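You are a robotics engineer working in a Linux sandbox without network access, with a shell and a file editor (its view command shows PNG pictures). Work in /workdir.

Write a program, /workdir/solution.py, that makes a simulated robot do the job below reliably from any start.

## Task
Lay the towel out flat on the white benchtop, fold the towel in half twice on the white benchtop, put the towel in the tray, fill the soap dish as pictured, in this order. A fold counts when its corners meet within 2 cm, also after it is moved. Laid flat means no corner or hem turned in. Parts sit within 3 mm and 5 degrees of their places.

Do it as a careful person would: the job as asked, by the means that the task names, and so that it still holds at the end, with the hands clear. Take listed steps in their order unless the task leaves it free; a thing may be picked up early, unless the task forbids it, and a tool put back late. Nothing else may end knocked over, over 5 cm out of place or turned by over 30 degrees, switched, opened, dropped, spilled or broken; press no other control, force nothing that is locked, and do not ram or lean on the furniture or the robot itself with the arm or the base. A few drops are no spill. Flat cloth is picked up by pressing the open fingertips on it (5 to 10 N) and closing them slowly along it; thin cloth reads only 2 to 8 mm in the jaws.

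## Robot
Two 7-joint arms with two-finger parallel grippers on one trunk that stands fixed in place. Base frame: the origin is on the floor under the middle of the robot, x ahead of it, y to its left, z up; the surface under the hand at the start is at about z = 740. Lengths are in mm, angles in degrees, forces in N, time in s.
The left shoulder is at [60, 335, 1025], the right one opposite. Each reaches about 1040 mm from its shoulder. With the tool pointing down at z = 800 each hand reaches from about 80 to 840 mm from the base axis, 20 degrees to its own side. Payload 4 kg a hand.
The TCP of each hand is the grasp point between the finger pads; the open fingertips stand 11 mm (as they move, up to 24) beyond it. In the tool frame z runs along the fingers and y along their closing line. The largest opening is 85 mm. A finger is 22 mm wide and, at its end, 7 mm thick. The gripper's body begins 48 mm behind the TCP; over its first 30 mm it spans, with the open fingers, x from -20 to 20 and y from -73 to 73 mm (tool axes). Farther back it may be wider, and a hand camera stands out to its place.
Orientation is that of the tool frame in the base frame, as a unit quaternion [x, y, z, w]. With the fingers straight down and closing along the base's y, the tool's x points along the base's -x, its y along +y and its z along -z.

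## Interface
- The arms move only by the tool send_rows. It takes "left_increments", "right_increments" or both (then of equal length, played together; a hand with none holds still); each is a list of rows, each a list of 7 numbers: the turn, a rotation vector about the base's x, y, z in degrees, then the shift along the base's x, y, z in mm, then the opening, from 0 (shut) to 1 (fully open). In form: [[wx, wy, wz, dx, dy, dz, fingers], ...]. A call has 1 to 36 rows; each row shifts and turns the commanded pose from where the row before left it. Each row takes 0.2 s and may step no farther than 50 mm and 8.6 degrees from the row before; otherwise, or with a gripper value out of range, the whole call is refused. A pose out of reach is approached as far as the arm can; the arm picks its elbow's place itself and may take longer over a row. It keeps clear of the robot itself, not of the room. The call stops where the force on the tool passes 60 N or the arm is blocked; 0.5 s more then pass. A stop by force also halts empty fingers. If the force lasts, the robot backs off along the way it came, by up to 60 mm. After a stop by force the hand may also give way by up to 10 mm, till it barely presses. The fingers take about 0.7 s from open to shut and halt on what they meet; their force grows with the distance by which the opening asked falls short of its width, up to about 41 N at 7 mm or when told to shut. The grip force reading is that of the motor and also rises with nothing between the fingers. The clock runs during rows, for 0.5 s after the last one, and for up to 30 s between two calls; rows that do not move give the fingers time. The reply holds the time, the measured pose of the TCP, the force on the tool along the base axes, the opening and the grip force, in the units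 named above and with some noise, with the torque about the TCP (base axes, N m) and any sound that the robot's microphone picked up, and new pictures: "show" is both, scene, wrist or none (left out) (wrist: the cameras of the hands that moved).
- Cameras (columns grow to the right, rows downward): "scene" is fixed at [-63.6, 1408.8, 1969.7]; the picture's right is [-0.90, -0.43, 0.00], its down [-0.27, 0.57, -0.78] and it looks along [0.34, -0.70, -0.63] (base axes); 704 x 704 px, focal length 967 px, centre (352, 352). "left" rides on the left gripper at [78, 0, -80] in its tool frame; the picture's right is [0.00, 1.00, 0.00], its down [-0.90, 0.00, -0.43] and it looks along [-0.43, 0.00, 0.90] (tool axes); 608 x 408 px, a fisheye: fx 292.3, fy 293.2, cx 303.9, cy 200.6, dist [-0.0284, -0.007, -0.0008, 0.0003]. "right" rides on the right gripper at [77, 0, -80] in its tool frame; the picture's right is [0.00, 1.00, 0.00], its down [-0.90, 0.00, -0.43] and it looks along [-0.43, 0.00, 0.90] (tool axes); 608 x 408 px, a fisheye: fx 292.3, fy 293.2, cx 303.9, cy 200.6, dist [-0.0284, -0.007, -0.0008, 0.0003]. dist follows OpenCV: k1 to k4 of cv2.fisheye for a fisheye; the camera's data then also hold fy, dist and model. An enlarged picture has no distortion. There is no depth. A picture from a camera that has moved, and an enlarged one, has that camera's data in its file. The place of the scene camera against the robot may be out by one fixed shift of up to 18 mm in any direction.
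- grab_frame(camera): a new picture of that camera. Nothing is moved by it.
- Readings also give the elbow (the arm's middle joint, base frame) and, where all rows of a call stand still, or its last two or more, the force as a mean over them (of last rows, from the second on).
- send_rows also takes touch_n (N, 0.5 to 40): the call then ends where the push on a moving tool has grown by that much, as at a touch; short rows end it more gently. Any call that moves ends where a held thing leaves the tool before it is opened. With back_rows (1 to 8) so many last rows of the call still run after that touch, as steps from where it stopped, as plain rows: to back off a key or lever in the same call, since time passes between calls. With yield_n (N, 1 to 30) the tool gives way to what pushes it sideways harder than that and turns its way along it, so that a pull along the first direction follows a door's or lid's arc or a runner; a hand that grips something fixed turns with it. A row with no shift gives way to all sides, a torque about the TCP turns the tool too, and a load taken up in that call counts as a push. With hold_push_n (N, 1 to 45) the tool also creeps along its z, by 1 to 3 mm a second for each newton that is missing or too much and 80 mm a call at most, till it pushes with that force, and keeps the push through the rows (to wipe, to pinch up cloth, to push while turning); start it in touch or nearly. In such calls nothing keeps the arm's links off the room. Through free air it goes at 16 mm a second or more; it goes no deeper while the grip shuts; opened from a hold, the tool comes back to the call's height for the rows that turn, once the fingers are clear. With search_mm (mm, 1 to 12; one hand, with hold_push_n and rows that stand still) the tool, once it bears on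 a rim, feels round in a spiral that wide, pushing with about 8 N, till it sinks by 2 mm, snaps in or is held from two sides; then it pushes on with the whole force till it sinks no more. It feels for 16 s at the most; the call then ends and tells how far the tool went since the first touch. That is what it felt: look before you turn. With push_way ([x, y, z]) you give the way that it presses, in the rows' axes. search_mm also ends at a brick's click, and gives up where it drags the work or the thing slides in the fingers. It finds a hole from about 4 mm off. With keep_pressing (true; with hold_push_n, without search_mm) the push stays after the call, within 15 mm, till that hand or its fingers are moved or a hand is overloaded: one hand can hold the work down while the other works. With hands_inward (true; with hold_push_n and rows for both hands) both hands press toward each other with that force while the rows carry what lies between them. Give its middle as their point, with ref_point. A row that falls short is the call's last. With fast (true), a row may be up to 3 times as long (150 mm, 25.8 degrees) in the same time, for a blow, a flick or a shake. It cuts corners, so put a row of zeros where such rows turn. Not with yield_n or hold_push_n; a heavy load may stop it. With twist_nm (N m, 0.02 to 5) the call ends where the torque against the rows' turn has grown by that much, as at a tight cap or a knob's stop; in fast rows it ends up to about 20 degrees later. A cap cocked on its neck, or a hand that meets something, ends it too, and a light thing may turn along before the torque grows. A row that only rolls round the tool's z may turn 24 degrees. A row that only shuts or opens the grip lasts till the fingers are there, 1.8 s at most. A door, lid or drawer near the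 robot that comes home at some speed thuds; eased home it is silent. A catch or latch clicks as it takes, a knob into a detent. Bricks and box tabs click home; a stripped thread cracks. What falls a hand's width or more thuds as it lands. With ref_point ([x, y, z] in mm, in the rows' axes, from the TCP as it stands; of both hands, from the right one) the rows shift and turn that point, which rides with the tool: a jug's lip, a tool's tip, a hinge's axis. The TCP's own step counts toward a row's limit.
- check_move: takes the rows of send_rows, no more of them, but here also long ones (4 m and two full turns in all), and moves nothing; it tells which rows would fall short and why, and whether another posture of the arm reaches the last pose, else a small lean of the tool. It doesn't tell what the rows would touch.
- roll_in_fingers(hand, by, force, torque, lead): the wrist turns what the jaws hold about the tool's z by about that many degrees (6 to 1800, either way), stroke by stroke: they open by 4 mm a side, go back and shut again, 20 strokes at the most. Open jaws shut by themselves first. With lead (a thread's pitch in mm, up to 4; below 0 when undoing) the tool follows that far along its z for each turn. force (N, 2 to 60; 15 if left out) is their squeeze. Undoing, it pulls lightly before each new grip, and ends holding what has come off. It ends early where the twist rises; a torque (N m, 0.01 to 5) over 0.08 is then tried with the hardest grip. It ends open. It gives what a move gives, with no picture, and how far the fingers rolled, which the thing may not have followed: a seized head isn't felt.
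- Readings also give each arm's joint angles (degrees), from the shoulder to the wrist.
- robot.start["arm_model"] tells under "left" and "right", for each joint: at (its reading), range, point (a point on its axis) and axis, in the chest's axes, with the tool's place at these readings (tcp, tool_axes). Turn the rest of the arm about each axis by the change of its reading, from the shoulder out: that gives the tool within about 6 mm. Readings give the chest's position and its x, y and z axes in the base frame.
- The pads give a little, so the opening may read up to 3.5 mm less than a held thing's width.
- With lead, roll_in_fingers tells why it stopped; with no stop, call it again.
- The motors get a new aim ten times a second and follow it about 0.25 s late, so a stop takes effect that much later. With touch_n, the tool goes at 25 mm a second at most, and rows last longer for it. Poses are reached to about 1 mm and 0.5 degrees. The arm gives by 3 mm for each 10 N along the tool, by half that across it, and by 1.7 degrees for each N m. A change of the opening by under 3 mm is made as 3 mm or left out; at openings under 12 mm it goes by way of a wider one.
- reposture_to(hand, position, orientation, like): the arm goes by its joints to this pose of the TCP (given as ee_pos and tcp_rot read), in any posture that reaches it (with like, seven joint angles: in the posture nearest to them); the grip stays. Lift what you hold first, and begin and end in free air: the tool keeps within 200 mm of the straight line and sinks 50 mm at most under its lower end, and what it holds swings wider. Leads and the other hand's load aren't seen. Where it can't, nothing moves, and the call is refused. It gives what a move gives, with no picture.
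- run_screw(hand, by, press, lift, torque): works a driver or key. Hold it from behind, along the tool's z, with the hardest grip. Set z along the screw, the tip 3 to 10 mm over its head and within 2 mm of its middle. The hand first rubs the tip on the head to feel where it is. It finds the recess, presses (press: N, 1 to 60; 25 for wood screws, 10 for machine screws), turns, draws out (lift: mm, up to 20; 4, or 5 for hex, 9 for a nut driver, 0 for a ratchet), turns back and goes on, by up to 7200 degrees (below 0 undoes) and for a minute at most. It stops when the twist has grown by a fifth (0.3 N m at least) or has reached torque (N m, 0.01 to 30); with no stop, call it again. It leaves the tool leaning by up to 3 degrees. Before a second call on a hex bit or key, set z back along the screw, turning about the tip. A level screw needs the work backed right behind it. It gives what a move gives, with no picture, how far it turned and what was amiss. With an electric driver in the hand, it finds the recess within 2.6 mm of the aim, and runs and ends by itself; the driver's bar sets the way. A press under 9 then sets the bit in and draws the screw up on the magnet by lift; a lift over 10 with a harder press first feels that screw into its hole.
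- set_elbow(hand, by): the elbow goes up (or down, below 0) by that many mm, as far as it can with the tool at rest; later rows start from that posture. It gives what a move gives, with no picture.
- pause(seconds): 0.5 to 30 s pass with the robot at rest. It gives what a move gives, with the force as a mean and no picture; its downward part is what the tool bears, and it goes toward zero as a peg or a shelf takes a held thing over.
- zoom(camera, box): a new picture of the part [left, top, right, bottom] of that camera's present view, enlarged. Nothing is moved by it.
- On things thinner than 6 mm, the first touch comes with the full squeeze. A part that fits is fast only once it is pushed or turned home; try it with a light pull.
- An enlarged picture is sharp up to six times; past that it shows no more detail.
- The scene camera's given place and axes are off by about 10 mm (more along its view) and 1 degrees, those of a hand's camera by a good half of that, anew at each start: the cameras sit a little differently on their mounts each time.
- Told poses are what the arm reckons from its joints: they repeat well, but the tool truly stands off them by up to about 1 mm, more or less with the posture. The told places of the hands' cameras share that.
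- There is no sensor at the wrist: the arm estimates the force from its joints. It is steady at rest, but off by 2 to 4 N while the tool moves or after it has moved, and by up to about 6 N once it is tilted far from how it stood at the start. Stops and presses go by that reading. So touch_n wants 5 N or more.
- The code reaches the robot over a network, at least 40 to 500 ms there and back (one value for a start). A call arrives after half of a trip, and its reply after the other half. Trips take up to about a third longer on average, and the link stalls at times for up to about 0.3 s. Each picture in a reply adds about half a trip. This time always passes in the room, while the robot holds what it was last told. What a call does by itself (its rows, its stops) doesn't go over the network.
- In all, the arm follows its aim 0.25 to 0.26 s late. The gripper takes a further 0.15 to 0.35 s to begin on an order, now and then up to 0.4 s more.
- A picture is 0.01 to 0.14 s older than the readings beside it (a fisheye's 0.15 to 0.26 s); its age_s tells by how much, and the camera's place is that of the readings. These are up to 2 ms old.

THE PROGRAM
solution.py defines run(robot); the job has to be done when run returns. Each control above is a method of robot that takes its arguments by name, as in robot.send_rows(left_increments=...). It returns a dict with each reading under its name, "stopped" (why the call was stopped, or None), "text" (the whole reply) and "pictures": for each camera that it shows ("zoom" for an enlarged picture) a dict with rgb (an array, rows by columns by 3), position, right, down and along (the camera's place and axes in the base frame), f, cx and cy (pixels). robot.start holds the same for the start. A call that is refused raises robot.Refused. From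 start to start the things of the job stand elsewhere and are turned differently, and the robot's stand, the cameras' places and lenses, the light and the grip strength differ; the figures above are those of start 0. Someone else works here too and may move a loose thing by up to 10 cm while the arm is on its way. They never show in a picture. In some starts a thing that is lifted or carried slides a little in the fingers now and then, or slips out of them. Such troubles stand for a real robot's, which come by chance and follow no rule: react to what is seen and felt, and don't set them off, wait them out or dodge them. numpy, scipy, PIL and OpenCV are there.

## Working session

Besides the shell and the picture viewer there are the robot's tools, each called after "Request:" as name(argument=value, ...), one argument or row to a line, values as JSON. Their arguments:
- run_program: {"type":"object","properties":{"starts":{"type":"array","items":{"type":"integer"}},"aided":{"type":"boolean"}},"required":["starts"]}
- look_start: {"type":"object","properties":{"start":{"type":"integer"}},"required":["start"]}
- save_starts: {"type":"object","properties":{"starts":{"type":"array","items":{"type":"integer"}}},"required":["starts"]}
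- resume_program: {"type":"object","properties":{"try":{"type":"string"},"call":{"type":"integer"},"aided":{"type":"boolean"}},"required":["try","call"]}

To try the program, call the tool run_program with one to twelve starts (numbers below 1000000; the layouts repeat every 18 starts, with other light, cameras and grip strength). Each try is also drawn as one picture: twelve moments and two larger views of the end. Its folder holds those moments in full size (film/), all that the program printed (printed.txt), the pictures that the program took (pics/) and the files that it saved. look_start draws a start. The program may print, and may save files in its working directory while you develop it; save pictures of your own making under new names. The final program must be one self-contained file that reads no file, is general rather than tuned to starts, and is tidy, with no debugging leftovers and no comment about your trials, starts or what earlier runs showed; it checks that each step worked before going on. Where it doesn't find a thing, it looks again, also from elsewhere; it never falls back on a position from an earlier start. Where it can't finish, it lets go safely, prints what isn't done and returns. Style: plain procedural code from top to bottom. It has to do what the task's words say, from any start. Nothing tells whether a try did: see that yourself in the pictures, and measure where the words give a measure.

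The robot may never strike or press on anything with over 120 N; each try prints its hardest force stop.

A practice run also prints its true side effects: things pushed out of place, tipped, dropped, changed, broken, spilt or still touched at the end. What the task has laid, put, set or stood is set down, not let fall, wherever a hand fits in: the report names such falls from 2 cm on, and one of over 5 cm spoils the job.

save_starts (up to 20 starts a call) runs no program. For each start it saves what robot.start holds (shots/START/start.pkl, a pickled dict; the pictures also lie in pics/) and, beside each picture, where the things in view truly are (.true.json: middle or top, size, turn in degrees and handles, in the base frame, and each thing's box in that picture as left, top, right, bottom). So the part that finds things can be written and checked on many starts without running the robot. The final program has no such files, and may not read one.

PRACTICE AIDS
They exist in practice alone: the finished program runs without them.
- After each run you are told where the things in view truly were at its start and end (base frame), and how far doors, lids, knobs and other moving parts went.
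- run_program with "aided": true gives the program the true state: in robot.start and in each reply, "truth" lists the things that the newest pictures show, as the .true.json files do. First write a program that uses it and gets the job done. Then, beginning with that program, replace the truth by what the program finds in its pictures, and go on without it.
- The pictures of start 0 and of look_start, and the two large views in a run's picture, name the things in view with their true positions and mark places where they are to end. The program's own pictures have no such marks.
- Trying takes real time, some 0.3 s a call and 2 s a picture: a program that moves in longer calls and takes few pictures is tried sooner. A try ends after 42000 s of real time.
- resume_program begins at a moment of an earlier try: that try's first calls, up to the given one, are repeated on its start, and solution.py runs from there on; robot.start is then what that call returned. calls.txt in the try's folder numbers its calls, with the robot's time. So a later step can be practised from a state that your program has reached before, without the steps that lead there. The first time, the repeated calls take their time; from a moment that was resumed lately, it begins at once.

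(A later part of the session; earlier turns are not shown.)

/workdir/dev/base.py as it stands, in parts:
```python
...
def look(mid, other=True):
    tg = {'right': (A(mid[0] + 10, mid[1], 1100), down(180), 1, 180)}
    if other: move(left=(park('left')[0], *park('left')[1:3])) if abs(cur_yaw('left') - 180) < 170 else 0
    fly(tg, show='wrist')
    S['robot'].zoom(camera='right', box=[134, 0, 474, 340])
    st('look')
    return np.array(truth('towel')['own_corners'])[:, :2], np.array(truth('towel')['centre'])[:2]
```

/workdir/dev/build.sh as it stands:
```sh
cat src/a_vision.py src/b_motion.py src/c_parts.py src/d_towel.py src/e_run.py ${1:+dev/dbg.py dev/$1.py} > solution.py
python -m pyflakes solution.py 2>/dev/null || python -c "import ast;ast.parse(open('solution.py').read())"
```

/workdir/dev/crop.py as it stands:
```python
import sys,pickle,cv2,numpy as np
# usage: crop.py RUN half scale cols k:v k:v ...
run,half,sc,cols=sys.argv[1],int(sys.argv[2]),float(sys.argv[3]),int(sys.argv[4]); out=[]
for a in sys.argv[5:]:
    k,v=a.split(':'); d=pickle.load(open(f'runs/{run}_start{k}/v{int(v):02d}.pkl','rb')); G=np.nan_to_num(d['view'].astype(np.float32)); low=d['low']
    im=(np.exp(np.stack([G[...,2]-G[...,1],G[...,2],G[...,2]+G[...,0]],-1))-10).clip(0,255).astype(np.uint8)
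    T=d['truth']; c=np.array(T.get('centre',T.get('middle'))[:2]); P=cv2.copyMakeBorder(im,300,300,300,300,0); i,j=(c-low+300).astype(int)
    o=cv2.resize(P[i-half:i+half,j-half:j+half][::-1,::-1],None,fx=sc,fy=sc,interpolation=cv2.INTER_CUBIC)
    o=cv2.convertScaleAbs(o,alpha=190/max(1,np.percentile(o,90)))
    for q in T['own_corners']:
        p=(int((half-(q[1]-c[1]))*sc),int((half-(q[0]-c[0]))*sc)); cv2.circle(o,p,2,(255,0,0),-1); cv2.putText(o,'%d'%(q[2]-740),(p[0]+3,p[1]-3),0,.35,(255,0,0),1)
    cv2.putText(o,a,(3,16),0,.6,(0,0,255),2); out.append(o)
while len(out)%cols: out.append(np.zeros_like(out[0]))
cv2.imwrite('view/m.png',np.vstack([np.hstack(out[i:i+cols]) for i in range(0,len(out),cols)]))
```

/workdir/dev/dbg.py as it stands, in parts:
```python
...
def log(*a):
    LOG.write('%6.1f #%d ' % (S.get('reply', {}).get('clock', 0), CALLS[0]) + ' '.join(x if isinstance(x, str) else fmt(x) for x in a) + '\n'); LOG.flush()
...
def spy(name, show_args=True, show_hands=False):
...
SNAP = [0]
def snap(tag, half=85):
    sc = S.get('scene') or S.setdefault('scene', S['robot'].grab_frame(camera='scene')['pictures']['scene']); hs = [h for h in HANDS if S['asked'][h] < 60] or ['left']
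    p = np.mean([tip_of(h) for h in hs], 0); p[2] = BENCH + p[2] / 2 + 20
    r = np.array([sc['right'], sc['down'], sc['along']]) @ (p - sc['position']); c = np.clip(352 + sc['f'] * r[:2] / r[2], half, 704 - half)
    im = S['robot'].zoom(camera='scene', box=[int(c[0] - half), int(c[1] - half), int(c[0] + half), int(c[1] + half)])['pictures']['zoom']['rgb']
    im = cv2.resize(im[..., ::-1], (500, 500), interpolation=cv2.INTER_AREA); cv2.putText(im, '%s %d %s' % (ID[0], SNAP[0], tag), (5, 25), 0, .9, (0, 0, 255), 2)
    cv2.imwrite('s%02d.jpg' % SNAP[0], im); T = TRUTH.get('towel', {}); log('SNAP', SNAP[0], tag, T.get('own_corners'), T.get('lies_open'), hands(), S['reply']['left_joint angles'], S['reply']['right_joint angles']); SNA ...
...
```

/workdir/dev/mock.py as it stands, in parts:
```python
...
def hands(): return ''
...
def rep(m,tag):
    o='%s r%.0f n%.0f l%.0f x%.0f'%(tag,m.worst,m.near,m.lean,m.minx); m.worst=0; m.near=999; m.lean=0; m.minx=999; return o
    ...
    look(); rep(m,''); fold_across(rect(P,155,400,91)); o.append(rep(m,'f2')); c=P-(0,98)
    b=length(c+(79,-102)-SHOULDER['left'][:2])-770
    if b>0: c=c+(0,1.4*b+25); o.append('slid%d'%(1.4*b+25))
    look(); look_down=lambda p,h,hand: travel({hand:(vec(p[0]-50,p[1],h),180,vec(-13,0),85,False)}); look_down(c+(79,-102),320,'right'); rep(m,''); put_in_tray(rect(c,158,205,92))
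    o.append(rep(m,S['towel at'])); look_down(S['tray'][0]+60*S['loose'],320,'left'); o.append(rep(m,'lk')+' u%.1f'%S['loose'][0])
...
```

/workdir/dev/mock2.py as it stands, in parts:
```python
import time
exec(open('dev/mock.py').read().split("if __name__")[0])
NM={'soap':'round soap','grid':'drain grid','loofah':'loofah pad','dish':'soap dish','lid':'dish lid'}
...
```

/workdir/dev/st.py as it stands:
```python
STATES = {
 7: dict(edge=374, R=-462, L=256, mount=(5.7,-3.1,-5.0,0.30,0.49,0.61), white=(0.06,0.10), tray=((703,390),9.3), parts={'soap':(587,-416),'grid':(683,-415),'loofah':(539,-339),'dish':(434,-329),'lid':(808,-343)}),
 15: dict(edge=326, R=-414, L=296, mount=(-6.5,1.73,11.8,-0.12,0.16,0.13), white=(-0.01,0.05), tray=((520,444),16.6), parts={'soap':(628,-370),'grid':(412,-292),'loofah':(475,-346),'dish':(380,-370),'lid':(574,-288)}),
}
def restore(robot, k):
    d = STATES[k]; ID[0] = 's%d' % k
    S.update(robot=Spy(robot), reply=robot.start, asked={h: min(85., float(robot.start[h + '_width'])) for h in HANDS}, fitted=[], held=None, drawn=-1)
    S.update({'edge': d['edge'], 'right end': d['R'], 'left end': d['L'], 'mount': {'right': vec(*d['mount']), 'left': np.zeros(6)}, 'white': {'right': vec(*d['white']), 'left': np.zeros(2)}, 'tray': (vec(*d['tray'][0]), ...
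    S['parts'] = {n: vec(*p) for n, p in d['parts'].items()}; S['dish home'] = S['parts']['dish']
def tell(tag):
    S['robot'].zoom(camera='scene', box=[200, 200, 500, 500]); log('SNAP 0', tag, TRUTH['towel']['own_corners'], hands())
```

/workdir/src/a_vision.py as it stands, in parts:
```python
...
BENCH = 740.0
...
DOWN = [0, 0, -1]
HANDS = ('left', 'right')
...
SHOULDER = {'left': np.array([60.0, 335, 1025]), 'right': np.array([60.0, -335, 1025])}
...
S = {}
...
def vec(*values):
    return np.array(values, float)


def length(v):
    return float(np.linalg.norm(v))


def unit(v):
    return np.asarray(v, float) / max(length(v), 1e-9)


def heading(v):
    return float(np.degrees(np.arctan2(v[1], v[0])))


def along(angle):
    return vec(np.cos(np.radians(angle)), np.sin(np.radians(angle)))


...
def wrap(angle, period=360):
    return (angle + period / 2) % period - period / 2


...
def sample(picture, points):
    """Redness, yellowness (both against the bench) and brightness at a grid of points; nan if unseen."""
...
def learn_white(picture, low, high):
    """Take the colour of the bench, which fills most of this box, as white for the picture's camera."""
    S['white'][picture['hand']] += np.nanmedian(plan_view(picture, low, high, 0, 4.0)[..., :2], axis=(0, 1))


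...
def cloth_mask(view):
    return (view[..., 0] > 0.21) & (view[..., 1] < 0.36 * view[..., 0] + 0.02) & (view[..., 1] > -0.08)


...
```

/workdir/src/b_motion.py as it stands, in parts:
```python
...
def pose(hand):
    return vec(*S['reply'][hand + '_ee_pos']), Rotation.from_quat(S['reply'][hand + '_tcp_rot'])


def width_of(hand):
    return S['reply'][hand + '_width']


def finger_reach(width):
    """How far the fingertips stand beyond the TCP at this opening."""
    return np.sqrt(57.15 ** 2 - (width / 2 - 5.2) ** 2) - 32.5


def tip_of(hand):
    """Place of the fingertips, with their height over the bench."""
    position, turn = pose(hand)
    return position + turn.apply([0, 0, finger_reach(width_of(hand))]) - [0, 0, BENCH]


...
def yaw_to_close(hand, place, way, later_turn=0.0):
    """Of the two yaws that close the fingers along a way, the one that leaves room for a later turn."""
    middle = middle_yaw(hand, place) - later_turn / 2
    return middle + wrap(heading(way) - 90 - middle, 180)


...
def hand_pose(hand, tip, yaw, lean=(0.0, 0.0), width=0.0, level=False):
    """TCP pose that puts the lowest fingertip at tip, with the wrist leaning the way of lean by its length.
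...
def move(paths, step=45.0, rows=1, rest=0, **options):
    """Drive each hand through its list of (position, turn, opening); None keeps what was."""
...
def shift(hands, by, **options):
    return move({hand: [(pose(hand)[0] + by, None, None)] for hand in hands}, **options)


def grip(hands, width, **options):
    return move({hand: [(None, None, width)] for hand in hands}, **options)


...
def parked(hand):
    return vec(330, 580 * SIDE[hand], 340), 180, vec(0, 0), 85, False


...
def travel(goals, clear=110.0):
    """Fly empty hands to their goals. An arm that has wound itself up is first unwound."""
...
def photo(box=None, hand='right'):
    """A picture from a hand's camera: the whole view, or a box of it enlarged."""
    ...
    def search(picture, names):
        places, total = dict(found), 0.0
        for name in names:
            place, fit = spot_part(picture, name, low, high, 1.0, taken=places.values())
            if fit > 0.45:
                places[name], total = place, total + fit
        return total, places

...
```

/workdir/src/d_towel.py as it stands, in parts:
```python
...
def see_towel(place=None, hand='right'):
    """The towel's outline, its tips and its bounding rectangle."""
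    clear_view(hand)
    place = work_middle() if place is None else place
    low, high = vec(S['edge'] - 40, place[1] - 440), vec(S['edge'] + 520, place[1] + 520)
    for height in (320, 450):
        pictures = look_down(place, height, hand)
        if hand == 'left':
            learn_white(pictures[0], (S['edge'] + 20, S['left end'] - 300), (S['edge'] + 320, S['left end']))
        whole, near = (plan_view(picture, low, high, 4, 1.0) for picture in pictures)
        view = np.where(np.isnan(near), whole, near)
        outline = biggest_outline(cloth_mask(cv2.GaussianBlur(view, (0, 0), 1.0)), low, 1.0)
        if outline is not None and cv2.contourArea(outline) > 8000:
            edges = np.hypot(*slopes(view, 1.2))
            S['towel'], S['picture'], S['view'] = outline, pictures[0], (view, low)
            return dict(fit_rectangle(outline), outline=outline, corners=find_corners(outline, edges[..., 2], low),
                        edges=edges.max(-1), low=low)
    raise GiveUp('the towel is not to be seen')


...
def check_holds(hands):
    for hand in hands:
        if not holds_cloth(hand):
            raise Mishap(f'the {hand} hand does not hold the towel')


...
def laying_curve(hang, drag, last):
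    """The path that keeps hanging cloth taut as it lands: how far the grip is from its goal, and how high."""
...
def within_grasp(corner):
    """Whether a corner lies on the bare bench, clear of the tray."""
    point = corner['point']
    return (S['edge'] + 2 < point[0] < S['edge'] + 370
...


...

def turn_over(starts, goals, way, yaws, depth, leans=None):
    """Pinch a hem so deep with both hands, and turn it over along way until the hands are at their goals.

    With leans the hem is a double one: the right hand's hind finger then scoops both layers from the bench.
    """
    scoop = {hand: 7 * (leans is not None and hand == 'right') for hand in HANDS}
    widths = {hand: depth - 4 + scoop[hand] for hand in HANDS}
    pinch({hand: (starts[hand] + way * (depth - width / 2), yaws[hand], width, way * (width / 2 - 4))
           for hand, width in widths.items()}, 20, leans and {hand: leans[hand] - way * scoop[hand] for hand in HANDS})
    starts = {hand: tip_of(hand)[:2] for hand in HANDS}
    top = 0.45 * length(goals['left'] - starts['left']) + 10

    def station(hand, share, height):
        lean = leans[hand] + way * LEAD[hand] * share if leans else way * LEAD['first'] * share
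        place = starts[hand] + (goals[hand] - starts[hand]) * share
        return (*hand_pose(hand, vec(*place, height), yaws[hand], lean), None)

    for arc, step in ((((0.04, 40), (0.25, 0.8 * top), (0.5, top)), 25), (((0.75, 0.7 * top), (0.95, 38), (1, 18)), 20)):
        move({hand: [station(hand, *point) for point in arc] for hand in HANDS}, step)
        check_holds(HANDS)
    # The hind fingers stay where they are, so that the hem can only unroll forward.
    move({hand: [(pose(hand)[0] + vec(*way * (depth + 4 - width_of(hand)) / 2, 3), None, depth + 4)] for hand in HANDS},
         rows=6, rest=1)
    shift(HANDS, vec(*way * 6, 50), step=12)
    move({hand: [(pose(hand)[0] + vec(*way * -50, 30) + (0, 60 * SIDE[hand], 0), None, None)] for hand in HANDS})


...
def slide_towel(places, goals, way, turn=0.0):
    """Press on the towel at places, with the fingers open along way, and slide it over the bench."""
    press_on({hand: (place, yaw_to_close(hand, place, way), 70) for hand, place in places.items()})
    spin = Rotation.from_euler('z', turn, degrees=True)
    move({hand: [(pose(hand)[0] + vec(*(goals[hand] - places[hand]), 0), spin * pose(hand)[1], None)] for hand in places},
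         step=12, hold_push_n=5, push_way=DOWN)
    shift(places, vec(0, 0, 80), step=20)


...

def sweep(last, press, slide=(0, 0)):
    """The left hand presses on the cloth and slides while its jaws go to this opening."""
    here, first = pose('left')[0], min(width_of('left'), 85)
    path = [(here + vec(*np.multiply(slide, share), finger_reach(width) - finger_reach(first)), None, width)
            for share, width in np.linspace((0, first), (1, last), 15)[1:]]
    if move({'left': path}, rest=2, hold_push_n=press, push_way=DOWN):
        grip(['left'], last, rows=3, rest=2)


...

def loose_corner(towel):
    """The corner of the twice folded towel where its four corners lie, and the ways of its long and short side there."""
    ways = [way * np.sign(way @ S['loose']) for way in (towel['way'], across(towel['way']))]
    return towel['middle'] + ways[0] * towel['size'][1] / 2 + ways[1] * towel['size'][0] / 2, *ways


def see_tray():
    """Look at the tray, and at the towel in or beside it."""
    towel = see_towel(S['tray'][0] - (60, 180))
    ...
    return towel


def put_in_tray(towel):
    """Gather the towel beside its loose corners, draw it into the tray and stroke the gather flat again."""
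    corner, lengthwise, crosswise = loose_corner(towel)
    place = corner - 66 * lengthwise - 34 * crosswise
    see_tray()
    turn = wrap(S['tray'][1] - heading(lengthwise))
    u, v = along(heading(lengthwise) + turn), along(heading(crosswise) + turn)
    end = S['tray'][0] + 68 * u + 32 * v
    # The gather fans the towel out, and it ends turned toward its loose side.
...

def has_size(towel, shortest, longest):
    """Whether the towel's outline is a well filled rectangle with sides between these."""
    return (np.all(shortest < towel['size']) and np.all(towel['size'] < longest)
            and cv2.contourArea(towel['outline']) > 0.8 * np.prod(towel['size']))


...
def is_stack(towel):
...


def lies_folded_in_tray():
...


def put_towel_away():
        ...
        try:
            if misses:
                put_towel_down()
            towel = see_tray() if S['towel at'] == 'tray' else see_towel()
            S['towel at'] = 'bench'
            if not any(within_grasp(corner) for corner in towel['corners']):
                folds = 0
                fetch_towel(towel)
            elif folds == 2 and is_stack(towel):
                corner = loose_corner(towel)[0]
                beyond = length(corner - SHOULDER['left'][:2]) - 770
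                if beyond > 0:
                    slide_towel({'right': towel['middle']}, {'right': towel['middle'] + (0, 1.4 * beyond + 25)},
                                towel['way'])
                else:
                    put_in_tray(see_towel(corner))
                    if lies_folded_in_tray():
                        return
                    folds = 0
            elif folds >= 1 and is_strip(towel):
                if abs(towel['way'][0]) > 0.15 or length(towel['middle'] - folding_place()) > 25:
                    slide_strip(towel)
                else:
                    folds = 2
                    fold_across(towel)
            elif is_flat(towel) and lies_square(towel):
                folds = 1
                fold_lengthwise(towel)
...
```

```bash
cd /workdir && cat > dev/ex.py <<'E'
import sys,re,glob,numpy as np
for d in sorted(glob.glob('runs/%s*'%sys.argv[1])):
  for l in open(d+'/log.txt'):
    m=re.search(r'(SNAP \d+ \w+|VIEW \d+ size \S+ gap \S+) (?:true )?(\(\(.*?\)\))',l)
    if m:
        C=np.array(eval(m.group(2))); D=np.linalg.norm(C[:,None,:2]-C[None,:,:2],axis=2); Z=C[np.argsort(-C[:,2])]
        print('   ',m.group(1),'MAX%d '%D.max()+' '.join('%d,%d,z%d'%(*(c-Z[3])[:2],c[2]-740) for c in Z))
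    elif re.search(r'pinch|sweep|!!|in tray|Trace|Error',l): print(re.sub(r'\(\{.*\}\)','',l.strip())[:200])
E
python dev/ex.py 038; python - <<'E'
import cv2,numpy as np,subprocess
subprocess.run('cd /workdir; python dev/crop.py 038 150 1.65 3 7:1 7:2 7:4',shell=True)
a=cv2.imread('/workdir/view/m.png'); b=np.hstack([cv2.resize(cv2.imread(f'/workdir/runs/038_start7/s{s:02d}.jpg'),(495,495)) for s in range(3)])
cv2.imwrite('/workdir/view/m.png',np.vstack([a,b]))
E
```

```text
    VIEW 0 size (153,405) gap 0.95 MAX402 9,-402,z11 9,-12,z10 11,-392,z4 0,0,z3
281.3 #7 pinch  -> None L(446,172,9.2) w7.6 F(0,3,11) R(550,177,5.0) w7.3 F(-2,4,14)
    VIEW 1 size (155,210) gap 0.94 MAX14 -7,0,z31 -5,-14,z19 -2,-9,z10 0,0,z3
    VIEW 2 size (158,208) gap 0.92 MAX14 -7,0,z31 -5,-14,z19 -2,-9,z10 0,0,z3
    VIEW 3 size (157,212) gap 0.91 MAX14 -7,0,z31 -5,-14,z19 -2,-9,z10 0,0,z3
324.1 #23 sweep  -> None L(541,-131,10.5) w16.7 F(1,0,16) R(331,-580,340) w85.3 F(1,1,-1)
    SNAP 0 landed MAX12 -1,-5,z37 9,3,z24 4,6,z20 0,0,z10
343.6 #29 sweep  -> None L(734,437,30.1) w85.3 F(3,0,3) R(331,-580,340) w85.3 F(2,2,-1)
    SNAP 1 opened MAX12 1,-5,z35 10,4,z22 4,6,z20 0,0,z9
    VIEW 4 size (162,172) gap 0.90 MAX18 8,-3,z28 18,0,z16 11,3,z13 0,0,z9
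348.9 #33 in tray True ((701,395),9.7) {right:(0.06,0.10) left:(0.06,0.10)}
    SNAP 2 end MAX18 8,-3,z28 18,0,z16 11,3,z13 0,0,z9
```

View /workdir/view/m.png

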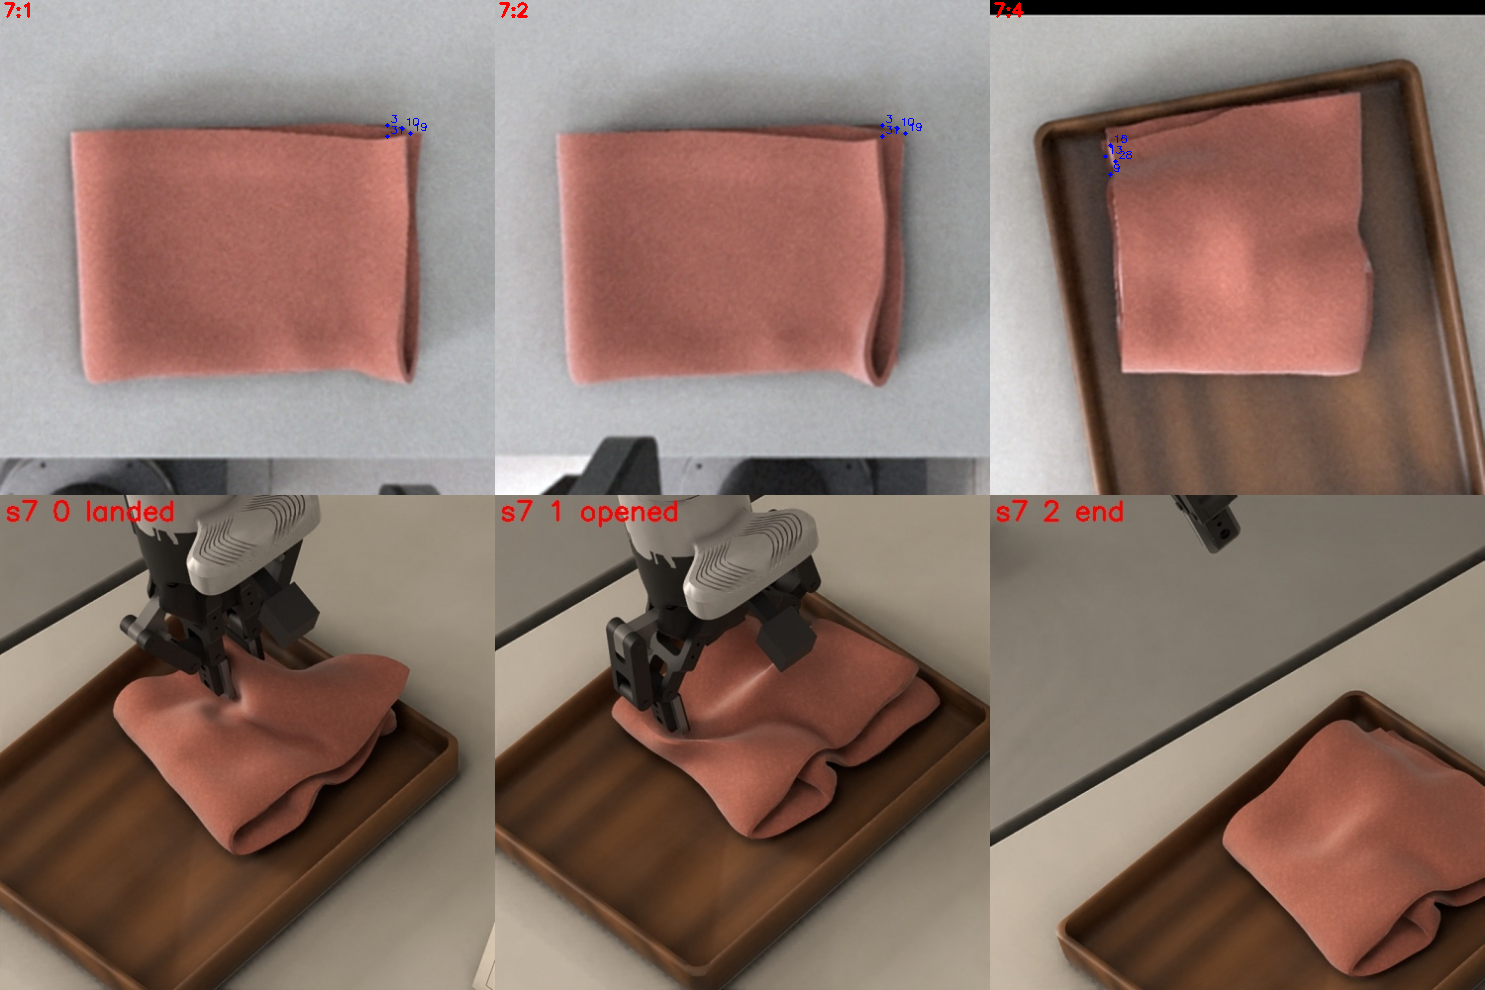

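```bash
cd /workdir && head -30 runs/038_start7/calls.txt | cut -c1-150; grep -n "VIEW" runs/038_start7/log.txt | cut -c1-160
```

```text
1 5.9 s reposture_to
2 15.6 s reposture_to
3 17.8 s send_rows
4 17.9 s grab_frame
5 20.3 s send_rows
6 20.5 s grab_frame
7 20.7 s zoom
8 24.3 s send_rows
9 24.5 s grab_frame
10 24.7 s zoom
11 28.6 s send_rows
12 28.8 s grab_frame
13 29.0 s zoom
14 33.3 s send_rows
15 33.4 s grab_frame
16 33.7 s zoom
17 37.2 s send_rows
18 37.3 s grab_frame
19 37.6 s zoom
20 41.1 s send_rows
21 41.3 s grab_frame
22 41.5 s zoom
23 45.4 s send_rows
24 45.5 s grab_frame
25 48.6 s send_rows
26 48.7 s grab_frame
27 49.0 s zoom
28 53.7 s send_rows
29 53.8 s grab_frame
30 54.1 s zoom
1: 267.9 #2 VIEW 0 size (153,405) gap 0.95 true ((562,218,743),(573,-174,744),(571,-184,751),(571,206,750)) 0.50 (((419,219),0.62),((573,-185),0.82),((428,-188)
4: 299.2 #15 VIEW 1 size (155,210) gap 0.94 true ((567,-179,771),(574,-179,743),(572,-188,750),(569,-193,759)) 0.26 (((569,12.0),0.77),((418,3.1),0.64))
5: 302.2 #17 VIEW 2 size (158,208) gap 0.92 true ((567,-179,771),(574,-179,743),(572,-188,750),(569,-193,759)) 0.26 (((567,16.9),0.78),((417,8.3),0.68))
6: 306.0 #19 VIEW 3 size (157,212) gap 0.91 true ((567,-179,771),(574,-179,743),(572,-188,750),(569,-193,759)) 0.26 (((413,-203),0.22),((567,8.9),0.69),((566,-2
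11: 348.9 #33 VIEW 4 size (162,172) gap 0.90 true ((805,483,768),(797,486,749),(808,489,753),(815,486,756)) 0.20 (((848,334),0.86),((676,480),0.54),((676,332),0
```

```bash
cd /workdir && sed -n 126,152p runs/038_start7/calls.txt | cut -c1-150
cat > dev/x7b.py <<'E'
def scoop(corner, u, v, depth=64, outside=4, inset=22, press=12, gap=13, cap=20):
    hind = corner - depth * u - inset * v
    first = depth + outside
    yaw = yaw_to_close('left', hind, u)
    def at(width, height):
        slant = min(cap, np.degrees(np.arcsin(gap / (width + 7))))
        p, R = hand_pose('left', vec(*hind, 0), yaw, u * slant)
        y = R.apply([0, 1, 0]); y = y * np.sign(y[:2] @ u)
        tip = vec(*hind, BENCH + height) + y * width / 2
        tip[2] = BENCH + height + (width / 2 + 7) * abs(y[2])
        return tip - R.apply([0, 0, finger_reach(width)]), R
    travel({'left': (vec(*(hind + u * first / 2), 50), yaw, u * 10, first, False)}, clear=75)
    move({'left': [(*at(first, 22), None)]}, 15)
    shift(['left'], vec(0, 0, -27), step=5, touch_n=6)
    off = pose('left')[0] - at(first, 0)[0]; log('touch', off, hands())
    path = [(at(max(w, 14), 0)[0] + (0, 0, off[2]), at(max(w, 14), 0)[1], w) for w in np.linspace(first, 0, 15)[1:]]
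    if move({'left': path}, rest=2, hold_push_n=press, push_way=DOWN): grip(['left'], 0, rows=3, rest=2)
    return hind, yaw
def trial(t, tag, **k):
    corner, u, v = loose_corner(t)
    hind, yaw = scoop(corner, u, v, **k); snap(tag + 'shut', 45)
    p = tip_of('left')[:2]
    move({'left': [(*hand_pose('left', vec(*(p - u * b), z), yaw, u * 10), None) for b, z in ((0, 30), (20, 90))]}, 15); snap(tag + 'up', 55)
    move({'left': [(*hand_pose('left', vec(*(p - u * b), z), yaw, u * 10), None) for b, z in ((5, 50), (0, 24))]}, 15)
    move({'left': [(pose('left')[0] + vec(*u * (72 - width_of('left')) / 2, 3), None, 72)]}, rows=7, rest=1)
    shift(['left'], vec(*u * 6, 60), step=12); snap(tag + 'free', 55)
def run(robot):
    restore(robot, 7); S['loose'] = unit((1, -1))
    try:
        for tag, k in (('a', {}), ('b', dict(gap=9, cap=10)), ('c', dict(depth=52))):
            t = see_towel(vec(570, -190)); travel({'right': parked('right')}); trial(t, tag, **k)
        see_towel(vec(570, -190))
    except Exception as e:
        log(traceback.format_exc(), hands(), S['reply']['left_joint angles'], S['reply']['right_joint angles']); print(repr(e))
E
cat dev/st.py dev/x7b.py > dev/x7.py; sh dev/build.sh x7
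```

```text
126 265.6 s send_rows
127 265.7 s grab_frame
128 266.0 s zoom
129 267.9 s send_rows
130 268.0 s grab_frame
131 268.3 s zoom
132 272.5 s send_rows
133 274.2 s send_rows
134 275.9 s send_rows
135 278.0 s send_rows
136 281.3 s send_rows
137 284.3 s send_rows
138 287.4 s send_rows
139 289.4 s send_rows
140 291.1 s send_rows
141 292.3 s send_rows
142 296.6 s send_rows
143 299.2 s send_rows
144 299.4 s grab_frame
145 299.7 s zoom
146 302.2 s send_rows
147 302.4 s grab_frame
148 302.6 s zoom
149 306.0 s send_rows
150 306.1 s grab_frame
151 306.4 s zoom
152 311.7 s send_rows
```

Request:
resume_program(
  try="038_start7",
  call=148,
  aided=true,
)

```text
start 7: the program ran to its end; ended at 331 s after 17 calls; force stops 0; side effects: none; picture: runs/039_start7/film.png
truly, at the start (base frame, mm): towel middle [538.0, 117.0, 762.0], its own corners [[626.0, 158.0, 743.0], [564.0, 17.0, 743.0], [577.0, 29.0, 763.0], [507.0, 236.0, 743.0]], 28% lying open; white benchtop top [750.0, 60.0, 740.0], turned -90.0 degrees; wash tray top [700.0, 394.0, 746.0], turned -80.0 degrees; soap dish middle [433.0, -331.0, 765.0], turned -60.0 degrees; drain grid middle [525.0, -172.0, 746.0], turned 33.0 degrees; loofah pad middle [432.0, -90.0, 745.0], turned -179.0 degrees; round soap middle [586.0, -292.0, 748.0], turned -96.0 degrees; dish lid middle [808.0, -345.0, 754.0], turned 30.0 degrees; turmeric carton middle [500.0, -615.0, 749.0], turned -82.0 degrees; peel carton middle [600.0, -610.0, 749.0], turned -100.0 degrees; rosewater carton middle [690.0, -615.0, 749.0], turned -86.0 degrees
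truly, at the end (base frame, mm): towel middle [508.0, -107.0, 751.0], its own corners [[570.0, -194.0, 769.0], [580.0, -198.0, 743.0], [572.0, -209.0, 746.0], [574.0, -208.0, 752.0]], 27% lying open; white benchtop top [750.0, 60.0, 740.0], turned -90.0 degrees; wash tray top [700.0, 394.0, 746.0], turned -80.0 degrees; soap dish middle [433.0, -331.0, 765.0], turned -60.0 degrees; drain grid middle [684.0, -420.0, 746.0], turned 33.0 degrees; loofah pad middle [539.0, -340.0, 745.0], turned -179.0 degrees; round soap middle [586.0, -420.0, 748.0], turned -97.0 degrees; dish lid middle [808.0, -345.0, 754.0], turned 30.0 degrees; soap leaflet middle [873.0, -28.0, 873.0], turned -82.0 degrees; turmeric carton middle [500.0, -615.0, 749.0], turned -82.0 degrees; gift box left front ear middle [490.0, -745.0, 741.0], turned to -0.0 degrees (shut 90.0, open 0.0); peel carton middle [600.0, -610.0, 749.0], turned -100.0 degrees
truly, parts that move: gift box left front ear turns from 90 (shut) to 0 (open) degrees: -0 at the start, -0 to -0 on the way, -0 at the end
Mishap('the left hand did not get there: out of reach')
```

```bash
cd /workdir && python dev/ex.py 039; grep -E "touch|SNAP" runs/039_start7/log.txt | cut -c1-190; python - <<'E'
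import cv2,numpy as np,glob
I=[cv2.resize(cv2.imread(f),(450,450)) for f in sorted(glob.glob('/workdir/runs/039_start7/s*.jpg'))]
while len(I)%3: I.append(I[0]*0)
cv2.imwrite('/workdir/view/m.png',np.vstack([np.hstack(I[i:i+3]) for i in range(0,len(I),3)]))
E
```

```text
    VIEW 0 size (157,208) gap 0.92 MAX14 -7,0,z31 -5,-14,z19 -2,-9,z10 0,0,z3
    SNAP 0 ashut MAX11 -11,2,z58 -6,-1,z32 -4,1,z24 0,0,z9
    SNAP 1 aup MAX9 -8,5,z127 -5,0,z102 -4,2,z93 0,0,z78
    SNAP 2 afree MAX15 -10,4,z29 -6,-10,z12 -8,-11,z6 0,0,z3
331.3 #15 Traceback (most recent call last):
 316.3 #6 touch (-0.32,0.28,-0.96) L(552,-161,5.9) w68.9 F(3,1,3) R(330,-579,340) w85.3 F(0,1,-2)
 320.2 #8 SNAP 0 ashut ((564,-148,798),(575,-150,749),(571,-149,764),(569,-151,772)) 0.23 L(554,-140,10.6) w13.2 F(2,-2,13) R(330,-580,340) w85.3 F(2,0,0) (56.5,76.3,34.5,26.2,-19.3,86.9,-43
 322.7 #10 SNAP 1 aup ((566,-120,867),(574,-125,818),(570,-123,833),(569,-125,842)) 0.18 L(552,-114,80.0) w11.9 F(2,-1,-3) R(330,-580,340) w85.3 F(1,1,-2) (53.0,67.0,31.0,33.2,-20.6,88.6,-36
 329.4 #14 SNAP 2 afree ((570,-194,769),(580,-198,743),(572,-209,746),(574,-208,752)) 0.27 L(552,-174,77.0) w72.4 F(2,0,0) R(330,-580,340) w85.3 F(3,1,-2) (49.4,79.9,35.1,1.70,-27.6,103,-47.
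```

View /workdir/view/m.png

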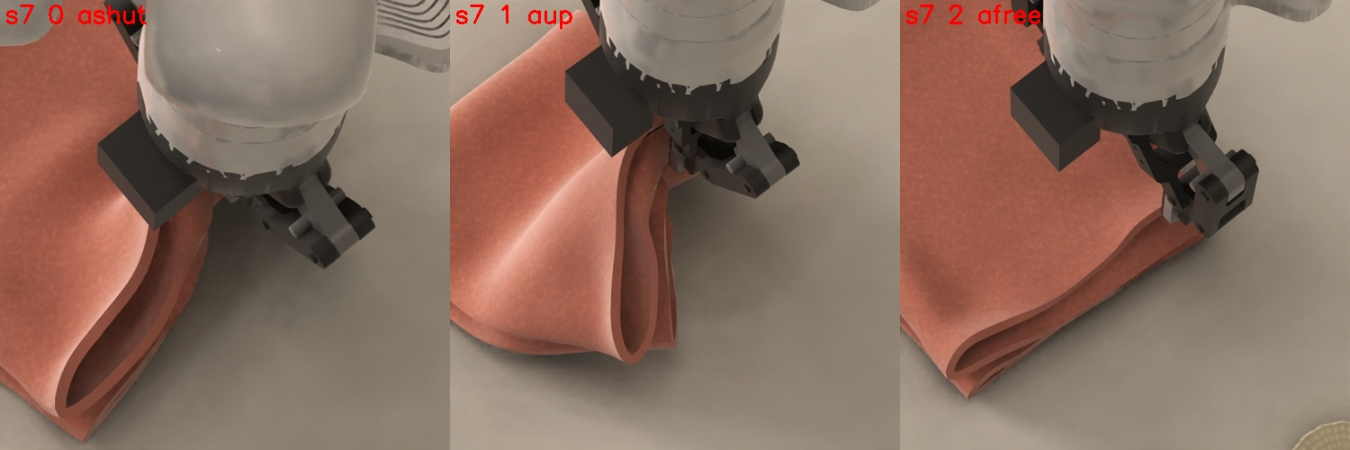

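```bash
cd /workdir && python - <<'E'
D='src/d_towel.py'; s=open(D).read()
s=s.replace("""        if hand == 'left':
            learn_white(pictures[0], (S['edge'] + 20, S['left end'] - 300), (S['edge'] + 320, S['left end']))
""","")
i,j=s.index('def sweep('),s.index('def loose_corner(')
s=s[:i]+'''def loading_place():
    """Where the twice folded towel is to lie for the left hand to take it."""
    return vec(S['edge'] + 100, S['left end'] - 130)


'''+s[j:]
i,j=s.index('def put_in_tray('),s.index('def has_size(')
s=s[:i]+'''def scoop_stack(hind, outward, yaw, lean):
    """One finger holds the folded towel down at hind; the other slides over the bench and curls up all four hems."""
    def station(width):
        slant = min(20, np.degrees(np.arcsin(13 / (width + 7))))
        turn = hand_pose('left', vec(*hind, 0), yaw, lean + outward * slant)[1]
        axes = turn.as_matrix()
        drop = (width / 2 + 7) * abs(axes[2, 1]) + 11 * abs(axes[2, 0])
        return vec(*(hind + outward * width / 2), BENCH + drop) - axes[:, 2] * finger_reach(width), turn

    travel({'right': parked('right')})
    travel({'left': (vec(*(hind + outward * 34), 50), yaw, lean + outward * 10, 68, False)}, clear=75)
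    position, turn = station(68)
    move({'left': [(position + [0, 0, 22], turn, None)]}, 15)
    shift(['left'], vec(0, 0, -27), step=5, touch_n=6)
    sunk = vec(0, 0, pose('left')[0][2] - position[2])
    path = [(place + sunk, turn, width) for width in np.linspace(68, 0, 15)[1:] for place, turn in [station(max(width, 14))]]
    if move({'left': path}, rest=2, hold_push_n=12, push_way=DOWN):
        grip(['left'], 0, rows=3, rest=2)
    check_holds(['left'])


def drop_hem(hands, way, opening):
    """Let a pinched hem unroll along way: the hind fingers stay where they are while the jaws open."""
    move({hand: [(pose(hand)[0] + vec(*way * (opening - width_of(hand)) / 2, 3), None, opening)] for hand in hands},
         rows=6, rest=1)
    shift(hands, vec(*way * 6, 55), step=12)


def layer_left_behind(corner, lengthwise, crosswise):
    """Whether cloth still lies where the lifted corner lay."""
    picture = photo(None, 'left')
    learn_white(picture, corner + 70 * lengthwise - 45, corner + 70 * lengthwise + 45)
    patch = [[vec(*(corner - a * lengthwise - b * crosswise), BENCH + 3) for a in range(10, 36)] for b in range(10, 40)]
    return cloth_mask(sample(picture, patch)).mean() > 0.3


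def put_in_tray(towel):
    """Take the towel by its four loose corners and draw it into the tray."""
    corner, lengthwise, crosswise = loose_corner(towel)
    see_tray()
    turn = wrap(S['tray'][1] - heading(lengthwise))
    hind = corner - 64 * lengthwise - 22 * crosswise
    yaw = yaw_to_close('left', hind, lengthwise, turn)
    lean = -crosswise * np.interp(length(corner - SHOULDER['left'][:2]), (640, 730), (0, 18))
    scoop_stack(hind, lengthwise, yaw, lean)
    place, way = tip_of('left')[:2], unit(0.73 * lengthwise + 0.68 * crosswise)

    def station(place, height, share=0.0):
        return (*hand_pose('left', vec(*place, height), yaw + turn * share), None)

    move({'left': [station(place, 30), station(place - way * 20, 85)]}, 15)
    if layer_left_behind(corner, lengthwise, crosswise):
        move({'left': [station(place - way * 5, 50), station(place + lengthwise * 10, 24)]}, 15)
        drop_hem(['left'], lengthwise, 72)
        return
    S['towel at'] = 'tray'
    u, v, goal_way = (along(heading(side) + turn) for side in (lengthwise, crosswise, way))
    end = S['tray'][0] + 33 * u + 55 * v
    start = end - goal_way * 205
    move({'left': [station(place - way * 60, 160), station(place - way * 90, 270),
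                   station((place - way * 90 + start) / 2, 280, 0.5), station(start, 275, 1)]}, 25)
    check_holds(['left'])
    move({'left': [station(end - goal_way * back, height + 12, 1) for back, height in laying_curve(200, 8, 19)]}, 20)
    check_holds(['left'])
    drop_hem(['left'], u, 72)
    S['loose'] = unit(u + v)


'''+s[j:]
s=s.replace('''    # The hind fingers stay where they are, so that the hem can only unroll forward.
    move({hand: [(pose(hand)[0] + vec(*way * (depth + 4 - width_of(hand)) / 2, 3), None, depth + 4)] for hand in HANDS},
         rows=6, rest=1)
    shift(HANDS, vec(*way * 6, 50), step=12)
''','''    drop_hem(HANDS, way, depth + 4)
''')
i,j=s.index('def drop_hem('),s.index('def layer_left_behind(')
dh=s[i:j]; s=s[:i]+s[j:]
s=s.replace('def turn_over(',dh+'def turn_over(')
i,j=s.index("                corner = loose_corner(towel)[0]\n"),s.index("            elif folds >= 1 and is_strip")
s=s[:i]+'''                if length(towel['middle'] - loading_place()) > 45:
                    slide_towel({'right': towel['middle']}, {'right': loading_place()}, towel['way'])
                else:
                    put_in_tray(see_towel(loose_corner(towel)[0]))
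                    if S['towel at'] == 'tray' and lies_folded_in_tray():
                        return
'''+s[j:]
open(D,'w').write(s)
m=open('dev/mock.py').read()
i,j=m.index("    b=length(c+(79"),m.index("    look(); look_down=")
m=m[:i]+"    look(); rep(m,''); slide_towel({'right':c},{'right':loading_place()},vec(0,1)); c=loading_place(); o.append(rep(m,'sl')); layer_left_behind=lambda *a:0\n"+m[j:]
open('dev/mock.py','w').write(m)
E
python dev/mock.py | cut -d'|' -f1,5,6,7
cat > dev/x7b.py <<'E'
for n in ['scoop_stack']: spy(n, False, True)
spy('layer_left_behind')
_dh, _lb = drop_hem, layer_left_behind
def drop_hem(*a):
    snap('landed', 70); _dh(*a); snap('opened', 70)
def layer_left_behind(*a):
    cv2.imwrite('lift.jpg', photo(None, 'left')['rgb'][..., ::-1]); snap('up', 70); return _lb(*a)
def run(robot):
    restore(robot, 7); S['loose'] = unit((1, -1))
    try:
        t = see_towel(); slide_towel({'right': t['middle']}, {'right': loading_place()}, t['way'])
        t = see_towel(); put_in_tray(see_towel(loose_corner(t)[0]))
        log('in tray', lies_folded_in_tray(), S['tray'], S['white'])
    except Exception as e:
        log(traceback.format_exc(), hands(), S['reply']['left_joint angles'], S['reply']['right_joint angles']); print(repr(e))
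E
cat dev/st.py dev/x7b.py > dev/x7.py; sh dev/build.sh x7
```

```text
0 f1 r631 n354 l13 x330 | sl r593 n530 l13 x423 | tray r692 n529 l20 x330 | lk r694 n999 l20 x579 u0.4 121
1 f1 r719 n354 l13 x330 | sl r569 n645 l13 x473 | tray r692 n415 l26 x330 | lk r686 n881 l13 x572 u0.8 122
2 f1 r623 n354 l13 x330 | sl r510 n600 l13 x373 | tray r668 n434 l20 x330 | lk r544 n918 l13 x437 u0.4 120
3 f1 r675 n354 l13 x330 | sl r535 n629 l13 x423 | tray r696 n415 l22 x330 | lk r698 n896 l20 x587 u0.6 122
4 f1 r548 n354 l13 x323 | sl r517 n526 l13 x323 | tray r606 n484 l20 x330 | lk r609 n945 l20 x494 u0.8 119
5 f1 r535 n344 l13 x273 | sl r460 n581 l13 x273 | tray r600 n419 l20 x275 | lk r464 n884 l13 x343 u0.9 120
6 f1 r644 n354 l13 x330 | sl r571 n562 l13 x423 | tray r666 n499 l20 x330 | lk r666 n956 l18 x554 u1.0 120
7 f1 r624 n354 l13 x330 | sl r634 n474 l13 x423 | tray r727 n563 l20 x330 | lk r729 n999 l20 x609 u0.6 120
8 f1 r631 n354 l13 x330 | sl r593 n529 l13 x423 | tray r663 n530 l20 x330 | lk r666 n973 l18 x553 u0.8 119
9 f1 r632 n354 l13 x330 | sl r659 n443 l13 x423 | tray r692 n531 l20 x330 | lk r694 n999 l20 x568 u1.0 120
10 f1 r583 n354 l13 x330 | sl r564 n512 l13 x373 | tray r603 n517 l20 x330 | lk r574 n953 l13 x459 u0.7 119
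11 f1 r580 n354 l13 x330 | sl r570 n504 l13 x373 | tray r600 n526 l20 x330 | lk r603 n999 l14 x487 u0.5 120
12 f1 r637 n354 l13 x330 | sl r500 n627 l13 x373 | tray r681 n403 l20 x330 | lk r663 n871 l20 x546 u0.9 121
13 f1 r637 n354 l13 x330 | sl r499 n628 l13 x373 | tray r682 n401 l20 x330 | lk r595 n864 l13 x477 u1.0 119
14 f1 r563 n354 l13 x323 | sl r496 n559 l13 x323 | tray r610 n452 l20 x330 | lk r594 n913 l20 x481 u0.7 120
15 f1 r603 n354 l13 x330 | sl r634 n422 l13 x373 | tray r622 n517 l20 x330 | lk r569 n999 l13 x422 u0.5 122
16 f1 r524 n354 l13 x273 | sl r504 n504 l13 x273 | tray r537 n495 l20 x282 | lk r466 n999 l13 x340 u0.4 118
17 f1 r634 n354 l13 x330 | sl r501 n621 l13 x373 | tray r680 n410 l20 x330 | lk r599 n857 l13 x482 u0.8 120
```

```bash
cd /workdir && python - <<'E'
def sub(f,a,b,n=1):
    s=open(f).read(); assert s.count(a)==n,(f,a,s.count(a)); open(f,'w').write(s.replace(a,b))
D='src/d_towel.py'
sub(D,"""        return (*hand_pose('left', vec(*place, height), yaw + turn * share), None)
""","""        return (*hand_pose('left', vec(*place, height), yaw + turn * share, -8 * share * along(S['tray'][1])), None)
""")
sub(D,"elif folds == 2 and is_stack(towel):","elif folds == 2 and is_stack(towel) and all(within_grasp(corner) for corner in towel['corners']):")
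sub(D,"""                    if S['towel at'] == 'tray' and lies_folded_in_tray():
                        return
""","""                    if S['towel at'] == 'tray' and lies_folded_in_tray():
                        return
                    folds = 2 * (S['towel at'] == 'bench')
""")
E
sh dev/build.sh x7
```

```text
(no output)
```

Request:
resume_program(
  try="038_start7",
  call=148,
  aided=true,
)

```text
start 7: the program ran to its end; ended at 317 s after 7 calls; force stops 0; side effects: none; picture: runs/040_start7/film.png
truly, at the start (base frame, mm): towel middle [538.0, 117.0, 762.0], its own corners [[626.0, 158.0, 743.0], [564.0, 17.0, 743.0], [577.0, 29.0, 763.0], [507.0, 236.0, 743.0]], 28% lying open; white benchtop top [750.0, 60.0, 740.0], turned -90.0 degrees; wash tray top [700.0, 394.0, 746.0], turned -80.0 degrees; soap dish middle [433.0, -331.0, 765.0], turned -60.0 degrees; drain grid middle [525.0, -172.0, 746.0], turned 33.0 degrees; loofah pad middle [432.0, -90.0, 745.0], turned -179.0 degrees; round soap middle [586.0, -292.0, 748.0], turned -96.0 degrees; dish lid middle [808.0, -345.0, 754.0], turned 30.0 degrees; turmeric carton middle [500.0, -615.0, 749.0], turned -82.0 degrees; peel carton middle [600.0, -610.0, 749.0], turned -100.0 degrees; rosewater carton middle [690.0, -615.0, 749.0], turned -86.0 degrees
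truly, at the end (base frame, mm): towel middle [479.0, 123.0, 752.0], its own corners [[545.0, 39.0, 772.0], [552.0, 37.0, 743.0], [549.0, 29.0, 750.0], [547.0, 24.0, 759.0]], 26% lying open; white benchtop top [750.0, 60.0, 740.0], turned -90.0 degrees; wash tray top [700.0, 394.0, 746.0], turned -80.0 degrees; soap dish middle [433.0, -331.0, 765.0], turned -60.0 degrees; drain grid middle [684.0, -420.0, 746.0], turned 33.0 degrees; loofah pad middle [539.0, -340.0, 745.0], turned -179.0 degrees; round soap middle [586.0, -420.0, 748.0], turned -97.0 degrees; dish lid middle [808.0, -345.0, 754.0], turned 30.0 degrees; tray middle [700.0, 394.0, 754.0], turned -80.0 degrees; soap leaflet middle [873.0, -28.0, 873.0], turned -82.0 degrees
Mishap('the right hand did not get there: stopped in row 3 (right hand): the held thing left the tool; the commanded pose is now the measured one')
```

```bash
cd /workdir && python dev/ex.py 040; grep -E "scoop|layer" runs/040_start7/log.txt | cut -c1-190; cat > dev/exm.py <<'E'
import cv2,numpy as np,glob,subprocess,sys
r=sys.argv[1]; d=glob.glob('runs/%s_*'%r)[0]; k=d.split('start')[1]; v=len(glob.glob(d+'/v*.pkl'))-1
subprocess.run(f'python dev/crop.py {r} 150 1.5 1 {k}:{v}',shell=True)
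I=[cv2.resize(cv2.imread(f),(450,450)) for f in sorted(glob.glob(d+'/s*.jpg'))]+[cv2.imread('view/m.png')]+[cv2.resize(cv2.imread(f)[:,100:508],(450,450)) for f in glob.glob(d+'/lift.jpg')]
while len(I)%3: I.append(I[0]*0)
cv2.imwrite('/workdir/view/m.png',np.vstack([np.hstack(I[i:i+3]) for i in range(0,len(I),3)]))
E
python dev/exm.py 040
```

```text
    VIEW 0 size (156,210) gap 0.93 MAX14 -7,0,z31 -5,-14,z19 -2,-9,z10 0,0,z3
316.8 #6 Traceback (most recent call last):
```

View /workdir/view/m.png

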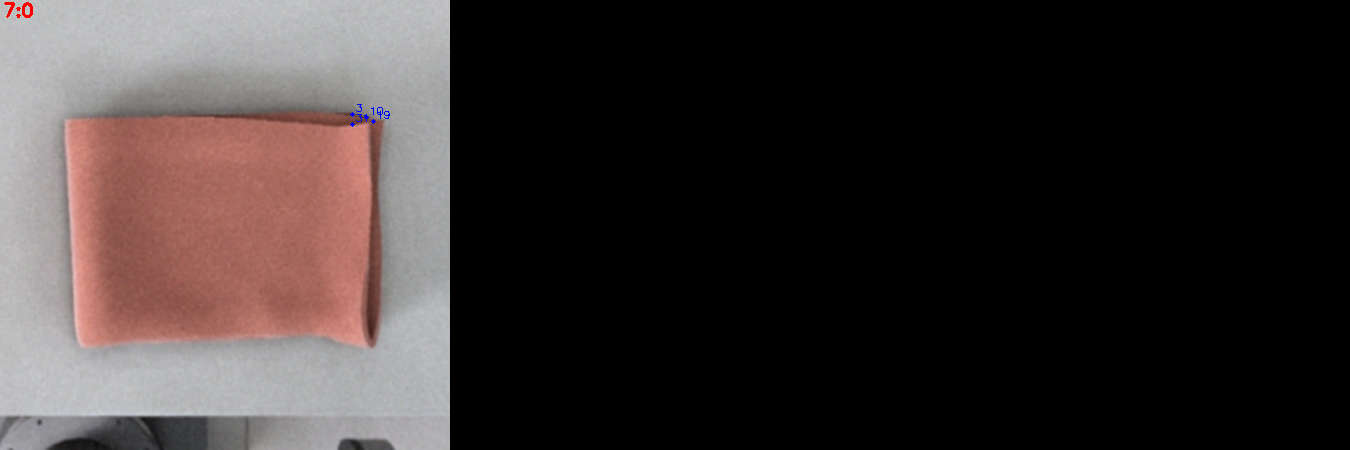

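```bash
cd /workdir && python - <<'E'
def sub(f,a,b,n=1):
    s=open(f).read(); assert s.count(a)==n,(f,a,s.count(a)); open(f,'w').write(s.replace(a,b))
D='src/d_towel.py'
sub(D,"""    shift(places, vec(0, 0, 80), step=20)
""","""    with suppress(Mishap):  # Cloth that bulged between the fingers may stop the call as it falls back.
        shift(places, vec(0, 0, 80), step=20)
""")
E
sh dev/build.sh x7
```

```text
(no output)
```

Request:
resume_program(
  try="038_start7",
  call=148,
  aided=true,
)

```text
start 7: the program ran to its end; ended at 364 s after 35 calls; force stops 0; side effects: none; picture: runs/041_start7/film.png
truly, at the start (base frame, mm): towel middle [538.0, 117.0, 762.0], its own corners [[626.0, 158.0, 743.0], [564.0, 17.0, 743.0], [577.0, 29.0, 763.0], [507.0, 236.0, 743.0]], 28% lying open; white benchtop top [750.0, 60.0, 740.0], turned -90.0 degrees; wash tray top [700.0, 394.0, 746.0], turned -80.0 degrees; soap dish middle [433.0, -331.0, 765.0], turned -60.0 degrees; drain grid middle [525.0, -172.0, 746.0], turned 33.0 degrees; loofah pad middle [432.0, -90.0, 745.0], turned -179.0 degrees; round soap middle [586.0, -292.0, 748.0], turned -96.0 degrees; dish lid middle [808.0, -345.0, 754.0], turned 30.0 degrees; turmeric carton middle [500.0, -615.0, 749.0], turned -82.0 degrees; peel carton middle [600.0, -610.0, 749.0], turned -100.0 degrees; rosewater carton middle [690.0, -615.0, 749.0], turned -86.0 degrees
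truly, at the end (base frame, mm): towel middle [703.0, 398.0, 766.0], its own corners [[768.0, 470.0, 768.0], [774.0, 480.0, 749.0], [782.0, 480.0, 753.0], [782.0, 478.0, 759.0]], 22% lying open; white benchtop top [750.0, 60.0, 740.0], turned -90.0 degrees; wash tray top [700.0, 394.0, 746.0], turned -80.0 degrees; soap dish middle [433.0, -331.0, 765.0], turned -60.0 degrees; drain grid middle [684.0, -420.0, 746.0], turned 33.0 degrees; loofah pad middle [539.0, -340.0, 745.0], turned -179.0 degrees; round soap middle [586.0, -420.0, 748.0], turned -97.0 degrees; dish lid middle [808.0, -345.0, 754.0], turned 30.0 degrees; tray middle [700.0, 394.0, 754.0], turned -80.0 degrees; turmeric carton middle [500.0, -615.0, 749.0], turned -82.0 degrees; gift box left front ear middle [490.0, -745.0, 741.0], turned to -0.0 degrees (shut 90.0, open 0.0); peel carton middle [600.0, -610.0, 749.0], turned -100.0 degrees
truly, parts that move: gift box left front ear turns from 90 (shut) to 0 (open) degrees: -0 at the start, -0 to -0 on the way, -0 at the end
```

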